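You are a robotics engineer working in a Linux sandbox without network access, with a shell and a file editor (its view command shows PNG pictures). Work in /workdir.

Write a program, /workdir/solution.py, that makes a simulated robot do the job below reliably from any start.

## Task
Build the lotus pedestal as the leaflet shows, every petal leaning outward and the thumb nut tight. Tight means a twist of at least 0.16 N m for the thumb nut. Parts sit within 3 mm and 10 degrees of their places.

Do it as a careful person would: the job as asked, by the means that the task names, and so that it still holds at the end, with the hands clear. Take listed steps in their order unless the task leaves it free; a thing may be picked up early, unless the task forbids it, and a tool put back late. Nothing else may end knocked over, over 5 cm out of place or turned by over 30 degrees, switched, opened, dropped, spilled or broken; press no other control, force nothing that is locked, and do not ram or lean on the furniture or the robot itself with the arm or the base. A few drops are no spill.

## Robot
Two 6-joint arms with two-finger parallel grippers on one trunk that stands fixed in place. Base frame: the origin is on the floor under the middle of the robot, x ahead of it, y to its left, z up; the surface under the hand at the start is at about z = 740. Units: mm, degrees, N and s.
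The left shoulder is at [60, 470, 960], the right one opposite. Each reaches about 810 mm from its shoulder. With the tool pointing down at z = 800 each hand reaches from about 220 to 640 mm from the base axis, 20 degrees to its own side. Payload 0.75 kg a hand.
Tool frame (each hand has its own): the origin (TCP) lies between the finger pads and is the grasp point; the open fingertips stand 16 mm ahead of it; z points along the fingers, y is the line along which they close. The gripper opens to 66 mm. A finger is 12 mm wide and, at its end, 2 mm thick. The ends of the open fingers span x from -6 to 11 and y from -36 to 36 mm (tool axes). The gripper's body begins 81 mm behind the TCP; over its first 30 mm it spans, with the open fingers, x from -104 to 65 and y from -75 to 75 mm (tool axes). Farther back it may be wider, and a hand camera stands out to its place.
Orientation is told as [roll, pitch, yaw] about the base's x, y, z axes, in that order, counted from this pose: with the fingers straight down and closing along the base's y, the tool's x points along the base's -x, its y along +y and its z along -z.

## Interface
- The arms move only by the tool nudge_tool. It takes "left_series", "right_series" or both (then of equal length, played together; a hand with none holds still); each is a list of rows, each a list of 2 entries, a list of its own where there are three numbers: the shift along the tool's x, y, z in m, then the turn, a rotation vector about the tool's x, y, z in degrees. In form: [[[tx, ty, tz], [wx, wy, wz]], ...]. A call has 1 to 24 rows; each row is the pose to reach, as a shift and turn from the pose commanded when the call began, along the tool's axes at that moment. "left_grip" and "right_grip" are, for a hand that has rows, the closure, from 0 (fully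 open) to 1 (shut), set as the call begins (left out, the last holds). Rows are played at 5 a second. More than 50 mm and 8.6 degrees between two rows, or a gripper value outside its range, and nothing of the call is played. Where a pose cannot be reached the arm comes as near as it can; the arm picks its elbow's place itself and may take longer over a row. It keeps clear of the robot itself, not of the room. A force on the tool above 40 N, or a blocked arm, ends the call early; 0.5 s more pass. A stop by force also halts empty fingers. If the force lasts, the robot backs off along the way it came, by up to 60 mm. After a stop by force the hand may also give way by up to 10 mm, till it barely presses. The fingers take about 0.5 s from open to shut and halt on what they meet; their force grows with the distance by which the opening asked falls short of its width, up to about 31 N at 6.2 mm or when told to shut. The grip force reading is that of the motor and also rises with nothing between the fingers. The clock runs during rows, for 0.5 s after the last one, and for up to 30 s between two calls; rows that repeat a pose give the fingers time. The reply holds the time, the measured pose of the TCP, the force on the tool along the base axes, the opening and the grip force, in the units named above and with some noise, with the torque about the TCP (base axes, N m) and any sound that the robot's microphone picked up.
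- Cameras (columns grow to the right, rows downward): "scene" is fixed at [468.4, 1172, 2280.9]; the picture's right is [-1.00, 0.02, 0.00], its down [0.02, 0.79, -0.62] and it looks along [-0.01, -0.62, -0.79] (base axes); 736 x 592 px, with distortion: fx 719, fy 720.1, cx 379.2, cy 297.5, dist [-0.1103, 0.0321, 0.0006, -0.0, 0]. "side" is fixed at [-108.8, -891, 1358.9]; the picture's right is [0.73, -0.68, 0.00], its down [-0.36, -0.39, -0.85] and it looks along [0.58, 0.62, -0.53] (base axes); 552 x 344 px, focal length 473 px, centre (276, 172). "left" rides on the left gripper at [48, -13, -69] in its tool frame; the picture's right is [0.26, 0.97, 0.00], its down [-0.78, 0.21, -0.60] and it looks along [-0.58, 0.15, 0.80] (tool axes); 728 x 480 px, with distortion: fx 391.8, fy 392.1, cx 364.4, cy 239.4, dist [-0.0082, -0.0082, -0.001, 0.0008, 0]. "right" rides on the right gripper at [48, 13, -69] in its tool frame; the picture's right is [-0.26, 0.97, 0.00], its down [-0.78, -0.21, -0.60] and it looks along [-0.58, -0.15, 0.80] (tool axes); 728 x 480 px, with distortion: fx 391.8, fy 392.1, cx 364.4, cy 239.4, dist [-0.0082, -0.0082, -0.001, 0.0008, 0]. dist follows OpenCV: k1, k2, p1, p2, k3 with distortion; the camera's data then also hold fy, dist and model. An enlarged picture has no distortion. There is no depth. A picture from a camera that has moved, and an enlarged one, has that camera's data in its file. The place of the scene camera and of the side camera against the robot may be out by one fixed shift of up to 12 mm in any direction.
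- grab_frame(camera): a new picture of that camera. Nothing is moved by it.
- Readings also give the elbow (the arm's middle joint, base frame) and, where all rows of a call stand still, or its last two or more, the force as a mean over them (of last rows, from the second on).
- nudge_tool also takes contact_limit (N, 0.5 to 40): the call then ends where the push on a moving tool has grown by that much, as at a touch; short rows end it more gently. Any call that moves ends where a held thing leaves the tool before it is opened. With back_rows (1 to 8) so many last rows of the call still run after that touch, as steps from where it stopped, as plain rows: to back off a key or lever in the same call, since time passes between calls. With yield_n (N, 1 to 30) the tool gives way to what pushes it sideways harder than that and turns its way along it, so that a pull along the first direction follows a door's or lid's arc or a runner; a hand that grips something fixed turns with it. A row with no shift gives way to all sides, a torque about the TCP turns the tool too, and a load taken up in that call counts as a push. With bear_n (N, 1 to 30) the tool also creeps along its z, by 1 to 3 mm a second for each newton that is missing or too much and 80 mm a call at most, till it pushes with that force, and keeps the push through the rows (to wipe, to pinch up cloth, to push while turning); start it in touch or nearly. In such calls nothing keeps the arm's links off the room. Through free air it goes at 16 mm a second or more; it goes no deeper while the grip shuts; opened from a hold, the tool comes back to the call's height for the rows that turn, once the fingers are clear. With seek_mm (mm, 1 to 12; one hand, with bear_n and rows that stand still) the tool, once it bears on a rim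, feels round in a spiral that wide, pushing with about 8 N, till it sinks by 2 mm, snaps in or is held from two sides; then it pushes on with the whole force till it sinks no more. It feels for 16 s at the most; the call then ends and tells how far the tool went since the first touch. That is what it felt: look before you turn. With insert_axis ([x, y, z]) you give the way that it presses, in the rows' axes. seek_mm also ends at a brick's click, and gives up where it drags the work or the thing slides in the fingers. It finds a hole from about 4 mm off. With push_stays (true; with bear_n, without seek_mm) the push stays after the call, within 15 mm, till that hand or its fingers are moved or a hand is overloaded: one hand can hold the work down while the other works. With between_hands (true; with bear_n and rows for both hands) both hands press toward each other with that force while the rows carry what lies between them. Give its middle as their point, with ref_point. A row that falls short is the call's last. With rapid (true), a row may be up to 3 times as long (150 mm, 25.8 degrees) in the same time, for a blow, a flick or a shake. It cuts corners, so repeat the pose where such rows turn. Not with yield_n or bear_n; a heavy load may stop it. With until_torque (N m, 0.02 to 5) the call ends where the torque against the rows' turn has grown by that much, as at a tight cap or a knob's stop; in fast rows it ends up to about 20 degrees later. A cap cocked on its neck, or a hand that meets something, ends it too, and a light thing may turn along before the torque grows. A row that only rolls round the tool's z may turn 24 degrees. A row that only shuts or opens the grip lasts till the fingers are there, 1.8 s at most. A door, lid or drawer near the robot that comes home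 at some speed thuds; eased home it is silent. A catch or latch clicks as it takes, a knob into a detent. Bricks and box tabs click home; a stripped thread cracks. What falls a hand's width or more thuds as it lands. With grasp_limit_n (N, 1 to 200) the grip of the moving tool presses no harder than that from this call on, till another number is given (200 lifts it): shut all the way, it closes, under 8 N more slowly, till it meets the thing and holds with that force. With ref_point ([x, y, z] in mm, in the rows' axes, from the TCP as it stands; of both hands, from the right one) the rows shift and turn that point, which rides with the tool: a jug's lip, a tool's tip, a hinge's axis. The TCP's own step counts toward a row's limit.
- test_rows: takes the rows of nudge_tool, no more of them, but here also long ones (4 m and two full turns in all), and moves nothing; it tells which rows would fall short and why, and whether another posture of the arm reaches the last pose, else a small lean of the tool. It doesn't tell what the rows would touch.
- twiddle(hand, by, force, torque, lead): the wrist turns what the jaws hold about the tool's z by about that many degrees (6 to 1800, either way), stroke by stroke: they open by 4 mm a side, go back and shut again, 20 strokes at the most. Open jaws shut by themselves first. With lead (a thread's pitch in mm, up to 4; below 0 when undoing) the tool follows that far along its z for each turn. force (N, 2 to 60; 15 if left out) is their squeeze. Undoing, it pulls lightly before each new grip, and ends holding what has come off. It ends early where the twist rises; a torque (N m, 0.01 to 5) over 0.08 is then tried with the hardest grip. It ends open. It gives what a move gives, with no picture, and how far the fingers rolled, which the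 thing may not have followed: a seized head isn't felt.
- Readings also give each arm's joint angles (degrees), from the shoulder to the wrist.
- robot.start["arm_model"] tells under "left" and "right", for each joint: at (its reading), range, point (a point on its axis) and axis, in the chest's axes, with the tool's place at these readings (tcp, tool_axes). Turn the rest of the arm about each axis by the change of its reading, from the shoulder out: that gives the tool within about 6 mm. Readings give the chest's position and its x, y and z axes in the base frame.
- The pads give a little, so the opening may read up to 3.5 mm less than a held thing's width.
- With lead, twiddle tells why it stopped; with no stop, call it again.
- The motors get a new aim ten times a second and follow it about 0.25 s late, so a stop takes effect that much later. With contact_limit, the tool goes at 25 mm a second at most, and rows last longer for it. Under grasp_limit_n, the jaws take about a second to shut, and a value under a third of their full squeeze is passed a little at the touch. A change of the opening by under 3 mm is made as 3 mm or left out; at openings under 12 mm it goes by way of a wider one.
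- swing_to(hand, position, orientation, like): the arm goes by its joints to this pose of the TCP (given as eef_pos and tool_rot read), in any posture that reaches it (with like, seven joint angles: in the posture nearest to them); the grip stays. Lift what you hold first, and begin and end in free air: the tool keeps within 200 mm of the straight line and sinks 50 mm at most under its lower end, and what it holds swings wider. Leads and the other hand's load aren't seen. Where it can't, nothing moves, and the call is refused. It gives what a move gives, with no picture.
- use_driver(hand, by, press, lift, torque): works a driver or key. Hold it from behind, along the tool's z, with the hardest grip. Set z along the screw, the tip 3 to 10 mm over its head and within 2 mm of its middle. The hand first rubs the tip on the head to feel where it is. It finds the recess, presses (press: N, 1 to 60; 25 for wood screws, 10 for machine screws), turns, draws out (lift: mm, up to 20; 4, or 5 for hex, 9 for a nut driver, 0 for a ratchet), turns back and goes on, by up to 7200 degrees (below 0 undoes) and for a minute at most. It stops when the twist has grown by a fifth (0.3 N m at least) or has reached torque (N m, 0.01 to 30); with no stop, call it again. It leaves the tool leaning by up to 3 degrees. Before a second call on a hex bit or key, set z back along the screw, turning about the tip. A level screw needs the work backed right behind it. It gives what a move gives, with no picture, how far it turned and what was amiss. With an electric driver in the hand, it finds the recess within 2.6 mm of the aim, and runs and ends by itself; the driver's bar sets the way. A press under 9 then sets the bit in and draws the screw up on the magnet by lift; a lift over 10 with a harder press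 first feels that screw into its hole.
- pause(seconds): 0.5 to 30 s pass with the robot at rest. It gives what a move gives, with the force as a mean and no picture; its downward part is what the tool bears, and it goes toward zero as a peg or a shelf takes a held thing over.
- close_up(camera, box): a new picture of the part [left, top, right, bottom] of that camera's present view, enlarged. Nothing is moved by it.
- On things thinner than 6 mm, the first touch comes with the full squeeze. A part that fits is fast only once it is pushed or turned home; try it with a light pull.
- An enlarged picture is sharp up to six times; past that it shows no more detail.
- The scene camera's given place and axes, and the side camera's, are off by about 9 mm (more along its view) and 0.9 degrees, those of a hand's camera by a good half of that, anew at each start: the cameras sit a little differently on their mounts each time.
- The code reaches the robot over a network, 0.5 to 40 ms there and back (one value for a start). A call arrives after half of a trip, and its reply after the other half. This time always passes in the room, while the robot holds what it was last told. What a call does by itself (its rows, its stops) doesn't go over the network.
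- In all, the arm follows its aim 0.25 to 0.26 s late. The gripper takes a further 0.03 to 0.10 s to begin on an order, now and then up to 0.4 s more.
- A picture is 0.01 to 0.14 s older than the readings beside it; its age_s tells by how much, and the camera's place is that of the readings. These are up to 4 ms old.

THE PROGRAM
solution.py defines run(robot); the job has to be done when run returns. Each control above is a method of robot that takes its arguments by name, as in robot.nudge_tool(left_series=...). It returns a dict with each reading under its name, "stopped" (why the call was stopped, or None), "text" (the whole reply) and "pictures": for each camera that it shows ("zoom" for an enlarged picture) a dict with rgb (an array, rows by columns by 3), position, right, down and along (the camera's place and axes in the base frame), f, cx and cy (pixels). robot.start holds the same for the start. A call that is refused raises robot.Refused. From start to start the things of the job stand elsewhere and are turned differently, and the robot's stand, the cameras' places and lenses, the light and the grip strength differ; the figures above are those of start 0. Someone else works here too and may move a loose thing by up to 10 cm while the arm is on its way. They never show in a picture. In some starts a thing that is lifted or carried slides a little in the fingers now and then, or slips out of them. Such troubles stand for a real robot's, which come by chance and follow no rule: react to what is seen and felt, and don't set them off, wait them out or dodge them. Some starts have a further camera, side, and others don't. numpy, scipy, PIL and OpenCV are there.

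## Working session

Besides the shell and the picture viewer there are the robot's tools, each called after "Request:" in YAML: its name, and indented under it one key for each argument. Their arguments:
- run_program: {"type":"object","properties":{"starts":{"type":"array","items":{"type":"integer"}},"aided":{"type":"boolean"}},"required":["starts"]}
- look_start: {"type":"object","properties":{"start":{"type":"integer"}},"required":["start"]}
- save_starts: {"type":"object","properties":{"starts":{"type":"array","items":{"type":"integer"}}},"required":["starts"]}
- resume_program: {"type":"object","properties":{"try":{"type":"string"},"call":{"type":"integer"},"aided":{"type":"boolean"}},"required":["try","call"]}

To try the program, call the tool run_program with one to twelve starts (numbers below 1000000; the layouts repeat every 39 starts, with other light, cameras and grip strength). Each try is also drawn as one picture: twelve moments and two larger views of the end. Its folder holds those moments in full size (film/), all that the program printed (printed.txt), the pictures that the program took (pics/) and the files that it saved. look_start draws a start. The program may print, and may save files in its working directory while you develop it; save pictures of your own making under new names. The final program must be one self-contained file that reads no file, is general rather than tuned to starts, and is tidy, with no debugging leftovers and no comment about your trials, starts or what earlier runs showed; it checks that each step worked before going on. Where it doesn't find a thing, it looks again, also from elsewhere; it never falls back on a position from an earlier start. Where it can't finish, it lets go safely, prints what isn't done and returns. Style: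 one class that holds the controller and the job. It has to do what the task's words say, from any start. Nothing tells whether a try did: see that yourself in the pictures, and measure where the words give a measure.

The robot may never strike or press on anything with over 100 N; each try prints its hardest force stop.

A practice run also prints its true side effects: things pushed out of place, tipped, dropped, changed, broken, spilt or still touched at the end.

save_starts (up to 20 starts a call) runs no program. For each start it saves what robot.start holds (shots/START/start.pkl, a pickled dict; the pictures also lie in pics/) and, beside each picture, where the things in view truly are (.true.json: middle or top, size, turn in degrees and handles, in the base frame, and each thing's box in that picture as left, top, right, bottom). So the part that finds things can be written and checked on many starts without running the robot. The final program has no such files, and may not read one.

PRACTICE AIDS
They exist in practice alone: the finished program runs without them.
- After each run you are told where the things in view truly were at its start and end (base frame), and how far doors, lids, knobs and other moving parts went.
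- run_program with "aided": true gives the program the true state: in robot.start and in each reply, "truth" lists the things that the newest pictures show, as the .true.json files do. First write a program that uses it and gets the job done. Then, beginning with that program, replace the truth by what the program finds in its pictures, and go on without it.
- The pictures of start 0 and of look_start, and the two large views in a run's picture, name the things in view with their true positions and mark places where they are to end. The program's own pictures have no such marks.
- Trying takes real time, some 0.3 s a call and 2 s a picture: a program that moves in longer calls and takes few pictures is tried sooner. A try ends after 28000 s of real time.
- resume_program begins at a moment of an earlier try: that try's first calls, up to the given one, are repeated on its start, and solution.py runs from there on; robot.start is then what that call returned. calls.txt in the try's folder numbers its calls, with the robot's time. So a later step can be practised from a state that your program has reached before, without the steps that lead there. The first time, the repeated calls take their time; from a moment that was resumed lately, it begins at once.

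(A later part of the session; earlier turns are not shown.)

View /tmp/m.png

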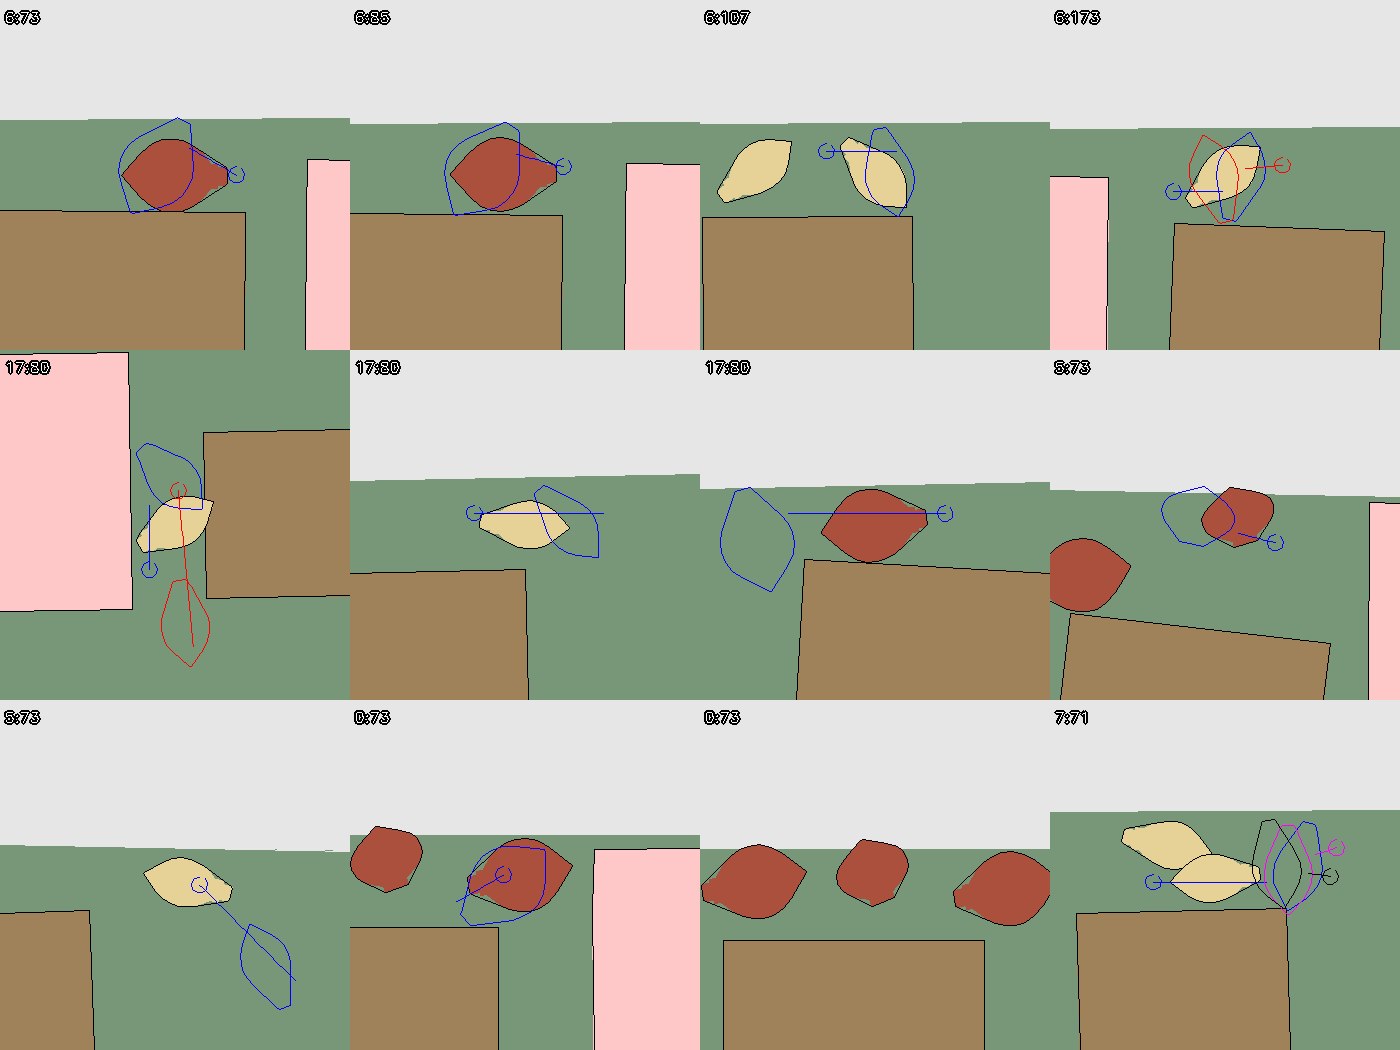

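```bash
cd /workdir && ls && wc -l src/*.py && cat w/build.sh && cat w/x6.py
```

```text
__pycache__
old
pics
runs
shots
solution.py
src
start0
w
   131 src/a_geom.py
   139 src/b_mesh.py
   223 src/c_parts.py
   320 src/d_vision.py
    80 src/d_zpush.py
    71 src/e_arm.py
   354 src/f_control.py
    86 src/g_calib.py
   162 src/h_find.py
   233 src/i_handle.py
   230 src/j_stack.py
   239 src/k_petal.py
   122 src/l_nut.py
   115 src/m_job.py
  2505 total
#!/bin/bash
# build.sh experiment.py
cd /workdir; cat src/[a-z]_*.py w/tail.py $1 > solution.py; python3 -m py_compile solution.py
PATIENCE=9
_roll=LotusBuilder.roll
def roll(self,arm,place,angle,*a,**k):
    ok=_roll(self,arm,place,angle,*a,**k)
    note('roll',angle,ok,'q6',arm.read[5],'M',arm.moment,'w',arm.width,'err',self.tool(arm)[:3,3]-place,'yaw',bearing(self.base.pose[:2,0]))
    return ok
LotusBuilder.roll=roll
_fit_all=LotusBuilder.fit_all
def fit_all(self,kind):
    try: _fit_all(self,kind)
    except RuntimeError as e:
        if not is_one_of(kind,PETALS): raise
        print('skip',kind.name,len(self.built(kind)),e); note('SKIP',kind.name)
        for arm in self.arms.values():
            if arm.load: self.lay_down(arm)
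LotusBuilder.fit_all=fit_all
def experiment(b):
    b.build(); CHECK[SPY.n]=world(b)
```

```bash
cd /workdir && cat src/c_parts.py src/i_handle.py
```

```text
# ---------------------------------------------------------------- the parts

def redness(colours):
    return np.clip((colours[..., 0] / (colours[..., 1] + 4) - 1.15) / 0.25, 0, 1)


def warmth(colours):
    """Pale wood and brass: warmer than the green table, yet not red."""
    red, green, blue = np.moveaxis(colours + 4, -1, 0)
    return (np.clip((red / green - 0.93) / 0.08, 0, 1) * np.clip((1.9 - red / green) / 0.3, 0, 1)
            * np.clip((red / blue - 0.95) / 0.15, 0, 1))


def not_green(colours):
    return np.clip(((colours[..., 0] + 4) / (colours[..., 1] + 4) - 0.9) / 0.1, 0, 1)


def drabness(colours):
    """Dark wood: neither green nor of a strong hue, or too dark to tell."""
    hueless = np.clip((1.75 - (colours[..., 0] + 4) / (colours[..., 2] + 4)) / 0.25, 0, 1)
    return np.maximum(not_green(colours) * hueless, np.clip((42 - colours[..., 1]) / 12, 0, 1))


def greenness(colours):
    return (1 - not_green(colours)) * np.clip(((colours[..., 1] + 4) / (colours[..., 2] + 4) - 1.0) / 0.04, 0, 1)


def prism(radius, low, high):
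    return loft([circle(radius, low, 12), circle(radius, high, 12)])


def make_base():
    post = loft([hexagon(16, 26), hexagon(16, 183), hexagon(8, 191.5)])
    foot = loft([hexagon(149, 0), hexagon(149, 10.5), hexagon(124.4, 10.5), hexagon(124.4, 26)])
    stud = loft([circle(3, 191.5, 12), circle(3, 208, 12), circle(2, 209, 12)])
    return Record(name="base", shape=make_shape(foot, post, stud), tint=not_green, count=1, period=60,
                  solid=make_solid(loft([hexagon(149, 0), hexagon(149, 10.5), hexagon(124.4, 26)]), post,
                                   prism(3, 191, 209)))


def make_round(name, side, tint, mesh, hull, grip, period=0):
    """hull lists (radius, top) steps from the bottom up; grip is its width and the fingertips' height."""
    lows = [0] + [top for _, top in hull]
    return Record(name=name, side=side, tint=tint, shape=make_shape(*mesh, crease=62), count=1, period=period,
                  solid=make_solid(*[prism(radius, low, top) for (radius, top), low in zip(hull, lows)]),
                  radius=max(radius for radius, _ in hull), height=lows[-1], grip=grip)


def make_ring(name, side, tint, radius, hub, height, slot_radius, slot_width, slot_yaw):
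    """A petal ring; its x is toward a flat of its bore, and a slot's x points outward."""
    slots = [turn(Z * (slot_yaw + 60 * k)) @ shift([slot_radius, 0, 14]) for k in range(6)]
    body = loft([circle(radius - 6, 0), circle(radius, 5), circle(radius, 14), circle(hub, 14),
                 circle(hub, height), hexagon(16.6, height, 36), hexagon(16.6, 0, 36)], closed=True)
    mouths = [mouth(carry(slot, rectangle(6.5, slot_width, 0.02))) for slot in slots]
    ring = make_round(name, side, tint, [body, *mouths], [(radius, 14), (hub, height)], (2 * hub, 17), 60)
    ring.slots = slots
    return ring


def make_petal(name, side, tint, ring, lean, length, tenon, offset, half_widths, keel):
    """Its origin is under its shoulder, z is along its tenon and it leans toward x.

    In the blade's frame z runs to the tip, x out of the back, and the origin is where it is widest.
    """
    stations = np.array([-0.02, 0.1, 0.2, 0.31, 0.42, 0.54, 0.66, 0.78, 0.89, 1.0]) * length
    depths = 1.2 + keel * np.array([0.12, 0.62, 0.82, 0.95, 1.0, 0.96, 0.82, 0.6, 0.32, 0.0])
    blade = shift(Z * 4.3) @ turn(Y * lean) @ shift([offset, 0, stations[4]])
    rings = []
    for z, width, depth in zip(stations - stations[4], half_widths, depths):
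        hollow, flank = 0.35 * (depth - 1.2) - 1.2, depth - 0.2 * (depth - 1.2)
        rings.append(carry(blade, [[-1.2, width, z], [hollow, 0, z], [-1.2, -width, z], [1.2, -width, z],
                                   [flank, -width / 2, z], [depth, 0, z], [flank, width / 2, z], [1.2, width, z]]))
    shoulder = block(8.2, tenon + 5, (0, 4.3))
    peg = loft([rectangle(3.4, tenon - 2.4, -10.5), rectangle(5.8, tenon, -8.1), rectangle(5.8, tenon, 0)])
    return Record(name=name, side=side, tint=tint, count=6, ring=ring, lean=lean, blade=blade,
                  outline=(stations - stations[4], half_widths), keel=1.2 + keel, thickness=2.4 + 0.65 * keel,
                  shape=make_shape(loft(rings), shoulder, peg),
                  solid=make_solid(loft(rings), shoulder, peg, spacing=5))


def make_rack(name, width, pitch, slot_width):
    """A plank with slots, in which petals stand leaning toward the robot."""
    slots = [upright([x, y, 17.5], 180) for x in (-22.2, 47.8) for y in (-pitch, 0, pitch)]
    plank = block(124, width, (0, 17.5))
    mouths = [mouth(carry(slot, rectangle(6.5, slot_width, 0.02))) for slot in slots]
    return Record(name=name, tint=warmth, count=1, slots=slots, height=17.5, shape=make_shape(plank, *mouths),
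                  solid=make_solid(plank, spacing=12))


BASE = make_base()
SKIRT = make_round("petal skirt", 1, redness, [turned_part(
    [(55.8, 0, 0.11), (55.8, 4, 0.11), (42, 15, 0.11), (28, 19, 0.11), (24, 19), (24, 30), (9.6, 30), (9.6, 0)], 72)],
    [(56, 9), (48, 19), (24, 30)], (48, 21), 30)
BEAD = make_round("ribbed bead", 1, drabness, [turned_part(
    [(18, 0), (25, 4.6), (26.7, 11), (25, 17.4), (18, 22), (9.6, 22), (9.6, 0)])], [(27, 22)], (53, 6.5))
PLATE = make_round("flower plate", -1, warmth, [turned_part(
    [(35, 0, 0.14), (45, 4, 0.14), (45, 6, 0.14), (20, 6), (20, 17), (9.6, 17), (9.6, 0)], 72)],
    [(45, 6), (20, 17)], (40, 8.5), 30)
WIDE_RING = make_ring("wide petal ring", -1, redness, 46, 17, 28, 36, 13.6, 0)
NARROW_RING = make_ring("narrow petal ring", 1, warmth, 30, 14, 26, 23, 11.6, 30)
COLLAR = make_round("stamen collar", -1, warmth, [turned_part(
    [(14.1, 0), (16.9, 2.1), (16.9, 10.9), (16.4, 11.4), (13, 12), (9.6, 12), (9.6, 0)])], [(17, 12)], (33.8, 3))
POD = make_round("seed pod", -1, redness, [turned_part(
    [(16.8, 0), (22.5, 8), (26.8, 16), (28.2, 24), (29, 30.8), (28, 32), (9.6, 32), (9.6, 0)])],
    [(23, 9), (29, 32)], (58, 22))
NUT = make_round("thumb nut", -1, warmth, [turned_part(
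    [(8.9, 0), (8.9, 4), (12.5, 4), (14.2, 5.9), (14.2, 13.8), (13.3, 16), (3.4, 16), (3.4, 0)])],
    [(9, 4), (14, 16)], (28, 6))
LARGE_PETAL = make_petal("large petal", 1, redness, WIDE_RING, 32.5, 65.2, 13.0, 3.05,
                         [9.2, 18.1, 23.1, 26.1, 27.3, 26.7, 23.4, 16.8, 8.5, 0.6], 6.2)
SMALL_PETAL = make_petal("small petal", -1, warmth, NARROW_RING, 29.5, 53.0, 10.9, 3.2,
                         [6.8, 12.0, 15.1, 17.0, 17.9, 17.4, 15.3, 11.1, 5.6, 0.5], 4.2)
LOOSE = [SKIRT, BEAD, PLATE, WIDE_RING, NARROW_RING, COLLAR, POD, NUT, LARGE_PETAL, SMALL_PETAL]
STACK = [SKIRT, BEAD, PLATE, WIDE_RING, NARROW_RING, COLLAR, POD, NUT]
LEVELS = dict(zip([kind.name for kind in STACK], np.cumsum([26] + [kind.height for kind in STACK])))
POST_TOP, TENON = 209.0, 10.5
PETALS = [LARGE_PETAL, SMALL_PETAL]
STEPS = [SKIRT, BEAD, PLATE, WIDE_RING, LARGE_PETAL, NARROW_RING, COLLAR, SMALL_PETAL, POD, NUT]
RACKS = [make_rack("large rack", 194, 81, 13.6), make_rack("small rack", 156, 62, 11.6)]
LEAFLET = Record(name="leaflet", tint=not_green, count=1,
                 shape=make_shape(loft([rectangle((0, 191), 423, 0), rectangle((148, 150), 423, 255)])),
                 solid=make_solid(block((0, 191), 423, (-2, 6)),
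                                  loft([rectangle((0, 7), 423, 0), rectangle((148, 155), 423, 255)]),
                                  loft([rectangle((7, 184), 262, 0), rectangle((150, 155), 262, 255)]), spacing=14))
WALL_SOLID = make_solid(block((0, 300), 2400, (-200, 900)), spacing=600)
PLATFORM_SOLID = make_solid(block((-300, 177), 1220, (700, 864)), spacing=40)


def make_finger(sign, margin=0.0):
    """The finger on the side of sign * y, with its tip's inner face at y = 0."""
    sections = [(-78, -17, 19, 7.5, 26.5), (-50, -26, 31, 6.8, 25.5), (-35, -20.5, 22, 5.3, 22), (16, -1.5, 9.3, 0, 1.8)]
    return loft([rectangle((x0 - margin, x1 + margin), (sign * (y0 - margin), sign * (y1 + margin)),
                           z + margin * (z > 0)) for z, x0, x1, y0, y1 in sections])


def placed(pose, mesh):
    return carry(pose, mesh[0]), mesh[1]


def camera_mount(side):
    return frame([48, -13 * side, -68.5], [-0.577, 0.154 * side, 0.802], [0.258 * side, 0.966, 0])


def make_palm(side):
    """The rail, the wrist, the bracket, and the cameras on both sides."""
    return [block((-18, 22), 150, (-99, -77)), block((-26, 24), 52, (-215, -99)), block((-64, -26), 30, (-130, -105)),
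            placed(shift([-82.3, 0, -106]) @ turn(Y * 25), block(42, 42, (-23, 0))),
            placed(camera_mount(side), block(18, 18, (-24, -4)))]


FINGER_COVERS = {sign: make_shape(make_finger(sign, 1.2)) for sign in (1, -1)}
FINGER_SOLIDS = {sign: make_solid(make_finger(sign), spacing=5) for sign in (1, -1)}
PALM_COVERS = {side: make_shape(*make_palm(side)) for side in (1, -1)}
PALM_SOLIDS = {side: make_solid(*make_palm(side), spacing=12) for side in (1, -1)}
FOREARM_SOLID = make_solid(block(64, 70, (-30, 330)), spacing=25)


# ---------------------------------------------------------------- grasps
# A grasp's hold is the part's pose in the tool's frame.

TIP = np.array([3.9, 0.0, 16.0])
STAND_OFF = 48.0
PATIENCE, TIME_LIMIT = 20, 6000.0
STROKE = 155.0
TIGHT = 0.25


def hub_hold(width_and_height, azimuth, tilt, flip=0):
    """An upright round part held from that azimuth, the tool leaning toward it by tilt."""
    tool = frame([0, 0, 0], -heading(azimuth, 90 - tilt), heading(azimuth, -tilt)) @ turn(Z * flip)
    sine = np.sin(np.radians(tilt))
    tip = Z * (width_and_height[1] + 5.4 * sine) - heading(azimuth) * 4.5 * sine
    return inverse(shift(tip - tool[:3, :3] @ TIP) @ tool)


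def rim_width(kind, skew):
    """How wide a petal is for fingertips that close across it at that skew."""
    along = np.linspace(kind.outline[0][0], kind.outline[0][-1], 60)
    rim = np.c_[along - 1, np.interp(along, *kind.outline)]
    across, aside = rim @ heading(90 - skew)[:2], rim @ heading(-skew)[:2]
    across_too, aside_too = rim * [1, -1] @ heading(90 - skew)[:2], rim * [1, -1] @ heading(-skew)[:2]
    return across[np.abs(aside) < 7].max() - across_too[np.abs(aside_too) < 7].min()


def rim_hold(kind, skew, tilt, flip, depth, from_back):
    """A petal held by its two rims from its inner side or its back, the fingertips that deep beyond them."""
    tool = turn(X * skew) @ frame([0, 0, 0], X, -Z) @ turn(Y * tilt) @ turn(Z * flip)
    corner = TIP + X * 5.4 * np.clip(tool[0, 0] / 0.35, -1, 1)
    lowest = tool[0, :3] @ (TIP - corner) + 5.4 * abs(tool[0, 0])
    tool = shift(np.array([depth - lowest, 0, 1]) - tool[:3, :3] @ corner) @ tool
    return inverse(kind.blade @ turn(Z * 180 * from_back) @ tool)


def face_hold(kind, swing, flip):
    """A petal held by its two faces from its tip's side, the tool swung aside in the blade's plane."""
    tool = turn(X * swing) @ frame([0, 0, 0], -Z, Y) @ turn(Z * flip)
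    pinch = np.array([kind.keel - kind.thickness / 2, 0, -3])
    return inverse(kind.blade @ shift(pinch - tool[:3, :3] @ TIP) @ tool)


def hub_grasps(kind, tilt, flip):
    """The nut is held on the tool's own axis, about which it will be turned."""
    centring = shift(-X * TIP[0] * (kind is NUT and tilt == 0))
    return [Record(hold=centring @ hub_hold(kind.grip, azimuth, tilt, flip), width=kind.grip[0], spare=7,
                   skew=0, style=(tilt, flip), cost=0.0, by_faces=False) for azimuth in range(0, 360, 10)]


def rim_grasps(kind, from_back):
    widths = {skew: rim_width(kind, skew) for skew in (0, 15, -15, 30, -30, 45, -45, 57, -57)}
    slimness = kind.outline[0][-1] / widths[0]
    depths = (3.6, 2.2) if from_back else (kind.keel - 0.8, 3.8)
    return [Record(hold=rim_hold(kind, skew, tilt, flip, depth, from_back), width=width, spare=spare, skew=abs(skew),
                   cost=2.2 * (slimness * skew / 40) ** 2 + (tilt / 50) ** 2 + 0.4 * extra + 0.5 * (spare < 5),
                   style=(skew, tilt, flip), by_faces=False)
            for skew, width in widths.items() for flip in (0, 180)
            for tilt in (0, 15, -15, 27, -27, 36, -36, 43, -43, 48, -48)
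            for extra, depth in enumerate(depths) for spare in (6, 3.5)]


def face_grasps(kind, swings=(0, 12, -12, 24, -24)):
    return [Record(hold=face_hold(kind, swing, flip), width=kind.thickness, spare=9, skew=0,
                   cost=min(abs(swing) / 30, 1.5) ** 2, style=(swing, flip), by_faces=abs(swing) < 40)
            for swing in swings for flip in (0, 180)]
    # ------------------------------------------------------------ picking up and laying down

    def inspect(self, arm, thing):
        """Looks at a loose thing and its neighbours from near by; the thing as it is now."""
        middle, views = middle_of(thing), []
        toward = self.azimuth_of(arm, middle)
        wishes = [((75 - rise) / 30 + abs(aside) / 100 + distance / 150, toward + aside, rise, distance)
                  for rise in (75, 62, 50, 40) for aside in (0, 40, -40, 90, -90, 180) for distance in (190, 240, 300)]
        points = carry(thing.pose, thing.kind.solid.dots[::6])
        views.append(need(self.look_at(arm, points, wishes, [thing]), f"can't get a look at the {thing.kind.name}"))
        self.review(views, middle, 70)
        if thing.failures or not (is_one_of(thing, self.things) and lies_level(thing)):
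            first = unit(views[0].pose[:3, 3] - middle)
            wishes = [(abs(angle_between(first, heading(toward + aside, rise)) - 40) / 10 + distance / 150,
                       toward + aside, rise, distance) for rise in (85, 70, 55, 40) for aside in range(-180, 180, 30)
                      for distance in (190, 250)]
            views += filter(None, [self.look_at(arm, points, wishes, [thing])])
            thing = self.identify_afresh(thing, views)
        near = [other for other in self.all_of(thing.kind) if other.seat is None and norm(middle_of(other) - middle) < 40]
        return min(need(near, f"the {thing.kind.name} isn't where it was"), key=lambda t: norm(middle_of(t) - middle))

    def identify_afresh(self, thing, views):
        """Weighs what is known of a thing against a new search for it in the views."""
        near = [other for other in self.all_of(thing.kind)
                if other.seat is None and norm(middle_of(other) - middle_of(thing)) < 30]
        if near:
            thing = min(near, key=lambda other: norm(middle_of(other) - middle_of(thing)))
            self.forget(thing)
        found = [identify(order, project(order[0], middle_of(thing)), [thing.kind], self.shapes(), self.possible)
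                 for order in (views, views[::-1])[:len(views)]]
        kept = fit_across(views, thing.kind, thing.pose, [4, 4, 4, 7, 7, 7], self.shapes())
        best = max(filter(None, [kept, *found]), key=lambda match: match.support + 0.02 * lies_level(match))
        if best.support > 0.55 and self.missing([thing.kind]):
            thing.pose = best.pose
            self.things.append(thing)
        self.discover(views)
        return thing

    def clear_grasps(self, arm, thing, grasps, most=400):
        """Those grasps of a thing for which there is reach and room, about the cheapest first."""
        others, body = self.obstacles(arm, [thing]), [(thing.kind.solid, thing.pose)]
        others = [other for other in others if gap_between(other, body[0], 420) < 420 or other[0] is WALL_SOLID]
        for grasp in grasps:
            grasp.pose, grasp.opening = thing.pose @ inverse(grasp.hold), min(grasp.width + 2 * grasp.spare, 66)
        for grasp in self.ranked(arm, grasps)[:most]:
            poses = [grasp.pose @ shift(-Z * back) for back in (0, 12, 26)]
            grasp.room = self.room_for(arm, poses, grasp.opening, others)
            if grasp.room > 0.5 and self.room_for(arm, [grasp.pose @ shift(-Z * STAND_OFF)], 66, others + body) > 3:
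                grasp.cost += (1 - grasp.room / 10) ** 2 * 1.5
                yield grasp

    def take(self, arm, thing, grasp):
        """Looks once more from close by, grips the thing and lifts it clear."""
        kind, name = thing.kind, thing.kind.name
        need(self.bring(arm, grasp.pose @ shift(-Z * STAND_OFF), width=66), f"no way to the {name}")
        view = self.look(arm, corners_of(kind, thing.pose), 12)
        found = fit_across([view], kind, thing.pose, slack_of(thing), self.shapes([thing]))
        if found.share > 0.25 and found.support > 0.5:
            thing.pose = found.pose
        else:
            need(found.share < 0.25 or thing.failures % 2, f"the {name} isn't where it was")
        pose = thing.pose @ inverse(grasp.hold)
        need(self.glide(arm, pose @ shift(-Z * 13), width=grasp.opening), f"can't reach the {name}")
        self.settle(arm, pose @ shift(-Z * 13), tolerance=1.3, tries=2)
        self.glide(arm, pose, 9, free=False)
        self.settle(arm, pose, tolerance=1.2, tries=1)
        if not -5.5 < self.grip(arm, 0) - grasp.width < 3 or arm.width < 0.4 * grasp.width:
            self.let_go(arm, grasp.opening)
            need(False, f"the grip on the {name} failed")
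        self.forget(thing)
        arm.load = Record(kind=kind, hold=grasp.hold, width=arm.width, by_faces=grasp.by_faces, tries=0)
        self.draw_back(arm, [Z * 16, Z * 50], [Z * 16, Z * 25 - pose[:3, 2] * 40], [-pose[:3, 2] * 50])
        need(arm.load, f"the {name} slipped")
        if not grasp.by_faces:
            self.measure_load(arm, [self.look(arm, corners_of(kind, self.tool(arm) @ arm.load.hold))], [3, 3, 3, 6, 6, 6])

    def draw_back(self, arm, *ways, width=None):
        """Moves the tool away by the first of the ways, each a list of shifts, that is in reach."""
        here = self.tool(arm)
        for way in ways:
            poses = [here] + [shift(step) @ here for step in way]
            lines = [self.line(arm, a, b) for a, b in zip(poses, poses[1:])]
            if all(lines):
                return self.follow({arm.side: sum(lines, [])}, 18, False, width=width)
        return False

    def let_go(self, arm, opening, way=None):
        """Opens the jaws and draws the hand back, along the fingers unless told otherwise."""
        arm.load = None
        self.grip(arm, min(opening, 66))
        way = -self.tool(arm)[:3, 2] if way is None else way
        self.draw_back(arm, [way * 55], [way * 25, way * 35 + 30 * Z], [way * 25])

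    def measure_load(self, arm, views, slack):
        """Learns from the views how the part sits in the jaws; tells how well they bear it out."""
        load = need(arm.load, "a part slipped from the jaws")
        expected, shapes = self.tool(arm) @ load.hold, self.shapes()
        found = fit_across(views, load.kind, expected, slack, shapes)
        if found.support < 0.68:
            pivot = self.tool(arm) @ shift(TIP)
            slips = [turn(axis * angle) for axis in (X, Y) for angle in (-28, -13, 13, 28)] + [shift(Z * 7), shift(Z * 14)]
            poses = [pivot @ slip @ inverse(pivot) @ expected for slip in slips]
            if is_one_of(load.kind, PETALS) and not load.by_faces:
                poses.append(expected @ load.kind.blade @ turn(Z * 180) @ inverse(load.kind.blade))

            def in_the_jaws(match):
                pads = carry(pivot, [[0, 0, -3], [0, 0, -10]])
                return match.length > 0.6 * found.length and distances(load.kind.solid, match.pose, pads).min() < 4

            guesses = [(load.kind, pose, [5, 5, 5, 9, 9, 9]) for pose in poses]
            slipped = best_match(views, guesses, 8, shapes, in_the_jaws, len(poses))
            found = slipped if slipped and slipped.support > max(found.support + 0.1, 0.6) else found
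        if found.support > 0.5:
            load.hold = inverse(self.tool(arm)) @ found.pose
        return found.support

    def free_places(self, arm, radius):
        """Places on the table that are easy to reach, as (cost, point); open ones cost less."""
        places = np.array([[x, y * arm.side, TABLE + 6] for x in range(300, 660, 20) for y in range(150, 640, 20)])
        room = np.min([distances(*body, places) for body in self.obstacles()], axis=0) - radius
        edge = self.edge_room(places) - radius
        span = np.linalg.norm((places - shoulder_of(arm.side))[:, :2], axis=1)
        costs = np.clip(1 - room / 50, 0, 9) ** 2 * 3 + np.clip(1 - edge / 90, 0, 9) ** 2 * 5 + ((span - 440) / 130) ** 2
        return [(costs[k], places[k]) for k in np.argsort(costs) if room[k] > 4 and edge[k] > 25]

    def lay_down(self, arm):
        """Puts what the hand holds on a free place, as near to its usual attitude as the hold allows."""
        load = arm.load
        kind, obstacles = load.kind, self.obstacles(arm)
        usual = usual_attitudes(kind)[0]
        tool = usual @ inverse(load.hold)
        steepness = angle_between(tool[:3, 2], -Z)
        axis = unit(cross(tool[:3, 2], -Z) + 1e-6 * X)
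        for extra, lean in enumerate([0] + [steepness - most for most in (50, 35, 15) if most < steepness]):
            attitude = rested(kind, turn(axis * lean) @ usual, TABLE + 1)
            attitude = shift(-carry(attitude, kind.solid.middle) * [1, 1, 0]) @ attitude
            options = [Record(cost=cost, part=upright(place * [1, 1, 0], yaw) @ attitude)
                       for cost, place in self.free_places(arm, kind.solid.radius)[:60:3] for yaw in range(0, 360, 20)]
            for option in options:
                option.pose = option.part @ inverse(load.hold)
            for option in self.ranked(arm, options)[:60]:
                for height in (0, 2, 5):
                    pose = shift(Z * height) @ option.pose
                    if (self.room_for(arm, [pose], min(load.width + 16, 66), obstacles) > 3
                            and self.travel(arm, shift(Z * 35) @ pose)):
                        need(arm.load, f"the {kind.name} slipped")
                        self.glide(arm, pose, 12, free=False)
                        self.let_go(arm, load.width + 16)
                        return self.add(Record(kind=kind, pose=option.part))
        need(False, f"there is no place to lay the {kind.name} down")

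    def edge_room(self, points):
        """How far points on the table lie from its front and side edges."""
        local = carry(inverse(self.table), points)
        return np.minimum(local[..., 0] + self.table_size[0], self.table_size[1] / 2 - np.abs(local[..., 1]))

    def strokes(self, arm, thing):
        """Straight strokes of the fingertips that would leave a thing easier to grip, the best first.

        They push it at its foot, or catch what stands up highest, such as a petal's shoulder.
        """
        corners = corners_of(thing.kind, thing.pose)
        level = TABLE + (corners[:, 2].min() > TABLE + 13) * RACKS[0].height
        origin = np.r_[middle_of(thing)[:2], level + 8]
        lower = [other for other in self.all_of(*RACKS) if level > TABLE]
        loose = [other for other in self.all_of(*LOOSE) if other.seat is None]
        fixed, low = (room_map(self.obstacles(spare=lower + spare), origin) for spare in (loose, [thing]))
        high = room_map(self.obstacles(spare=self.all_of(*RACKS) + loose), origin, (70, 130, 190))
        found = []
        for height in (level + 1.5, corners[:, 2].max() - 4.2)[:1 + is_one_of(thing.kind, PETALS)]:
            touched = flat(corners[corners[:, 2] > height + 1.5])
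            tips, worth = sweeps(touched, 5.5 * thing.failures), 0
            for friction, miss in ((0.3, 0.5j), (0.7, -0.5j)):
                middles, spins, jams = pushed(thing, touched, fixed, tips + miss * (tips[:, 1:2] - tips[:, :1]), friction)
                near_edge = 90 - self.edge_room(np.dstack([middles.real, middles.imag, 0 * spins]))
                worth += (ease_of_grip(thing, middles, spins, low, high, shoulder_of(arm.side))
                          - np.maximum([4 * jams - 4, near_edge / 3, 15 - low(middles)], 0).sum(0)) / 2
            worth -= worth[:, :1] + np.arange(tips.shape[1]) / 20
            worth[(np.minimum.accumulate(fixed(tips), axis=1) < 5) | (low(tips[:, :1]) < 8)] = -np.inf
            worth[np.abs(middles - middles[:, :1]) + 25 * np.abs(spins) < 14] = -np.inf
            for row, end in {pair for most in (8, 11, 18, 46) for pair in enumerate(worth[:, :most].argmax(1))}:
                slid, path = middles[row, end] - flat(origin), tips[row, :end + 1]
                found.append(Record(worth=worth[row, end], path=np.c_[path.real, path.imag, np.full(end + 1, height)],
                                    change=np.array([slid.real, slid.imag, 0, 0, 0, np.degrees(spins[row, end])])))
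        return sorted((stroke for stroke in found if stroke.worth > 2 - thing.failures), key=lambda stroke: -stroke.worth)

    def plan_push(self, arm, thing):
        """The best stroke that the shut fingertips can make, with the tool's poses along it; or None."""
        obstacles = self.obstacles(arm)
        fixed = self.obstacles(arm, [other for other in self.all_of(*LOOSE) if other.seat is None])
        toward = self.azimuth_of(arm, middle_of(thing))
        styles = [Record(cost=(tilt / 40) ** 2 + abs(aside) / 60 + abs(roll) / 60,
                         hold=hub_hold((0, 0), toward + aside, tilt, flip + roll))
                  for tilt in (10, 22, 31, 37, 42, 45, 48) for flip in (0, 180) for roll in (0, 20, -20)
                  for aside in range(-60, 61, 15 if tilt < 40 else 12)]
        for style in styles:
            style.pose = shift(middle_of(thing) + 30 * heading(toward)) @ inverse(style.hold)
        styles = need(self.ranked(arm, styles), f"the {thing.kind.name} is out of reach")
        costs = np.array([style.cost for style in styles])
        dots = np.vstack([-Z * HAND] + [PALM_SOLIDS[arm.side].dots[::5] - Z * back for back in (0, 40)])
        palms = np.array([carry(inverse(style.hold), dots) for style in styles])
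        near = [body for body in fixed if distances(*body, middle_of(thing)[None]) < 200]

        @lru_cache(maxsize=None)
        def palm_gaps(*spot):
            gaps = [distances(*body, (palms + spot).reshape(-1, 3)).reshape(len(styles), -1).min(1) for body in near]
            stretch = stretch_left(arm.side, palms[:, 0] + spot, HIGHEST[1] + arm.offsets[1])
            return np.min([*gaps, np.minimum(stretch + 6, 16)], axis=0)

        for stroke in self.strokes(arm, thing):
            spots = np.linspace(stroke.path[0], stroke.path[-1], 2 + len(stroke.path) // 4)
            gaps = np.minimum(*(palm_gaps(*np.round(spot / [5, 5, 1]) * [5, 5, 1]) for spot in spots[[0, -1]]))
            for k in [k for k in np.argsort(costs - gaps / 5) if gaps[k] > 5][:10]:
                stroke.poses = [shift(spot) @ inverse(styles[k].hold) for spot in spots]
                descent = [stroke.poses[0] @ shift(-Z * back) for back in (3, 14, 40)]
                if self.room_for(arm, descent, 0, obstacles) > 0.5 and self.room_for(arm, stroke.poses, 0, fixed) > 1:
                    return stroke
        return None

    def push(self, arm, thing, stroke):
        """Pushes a thing over the table with the shut fingertips."""
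        first, last = stroke.poses[0], stroke.poses[-1]
        need(self.bring(arm, first @ shift(-Z * 40), width=0), f"no way to the {thing.kind.name}")
        self.glide(arm, first @ shift(-Z * 13))
        self.settle(arm, first @ shift(-Z * 13), tolerance=1.5, tries=2)
        self.glide(arm, first, 9, free=False)
        self.follow({arm.side: [self.reach(arm, shift(-Z * 1.5) @ pose) for pose in stroke.poses
                                if self.reach(arm, shift(-Z * 1.5) @ pose) is not None]}, 8, False)
        back = unit(first[:3, 3] - last[:3, 3]) * 5
        self.draw_back(arm, [back, back - last[:3, 2] * 40], [-last[:3, 2] * 25])
        middle = shift(middle_of(thing))
        thing.pose = moved(middle, stroke.change) @ inverse(middle) @ thing.pose
```

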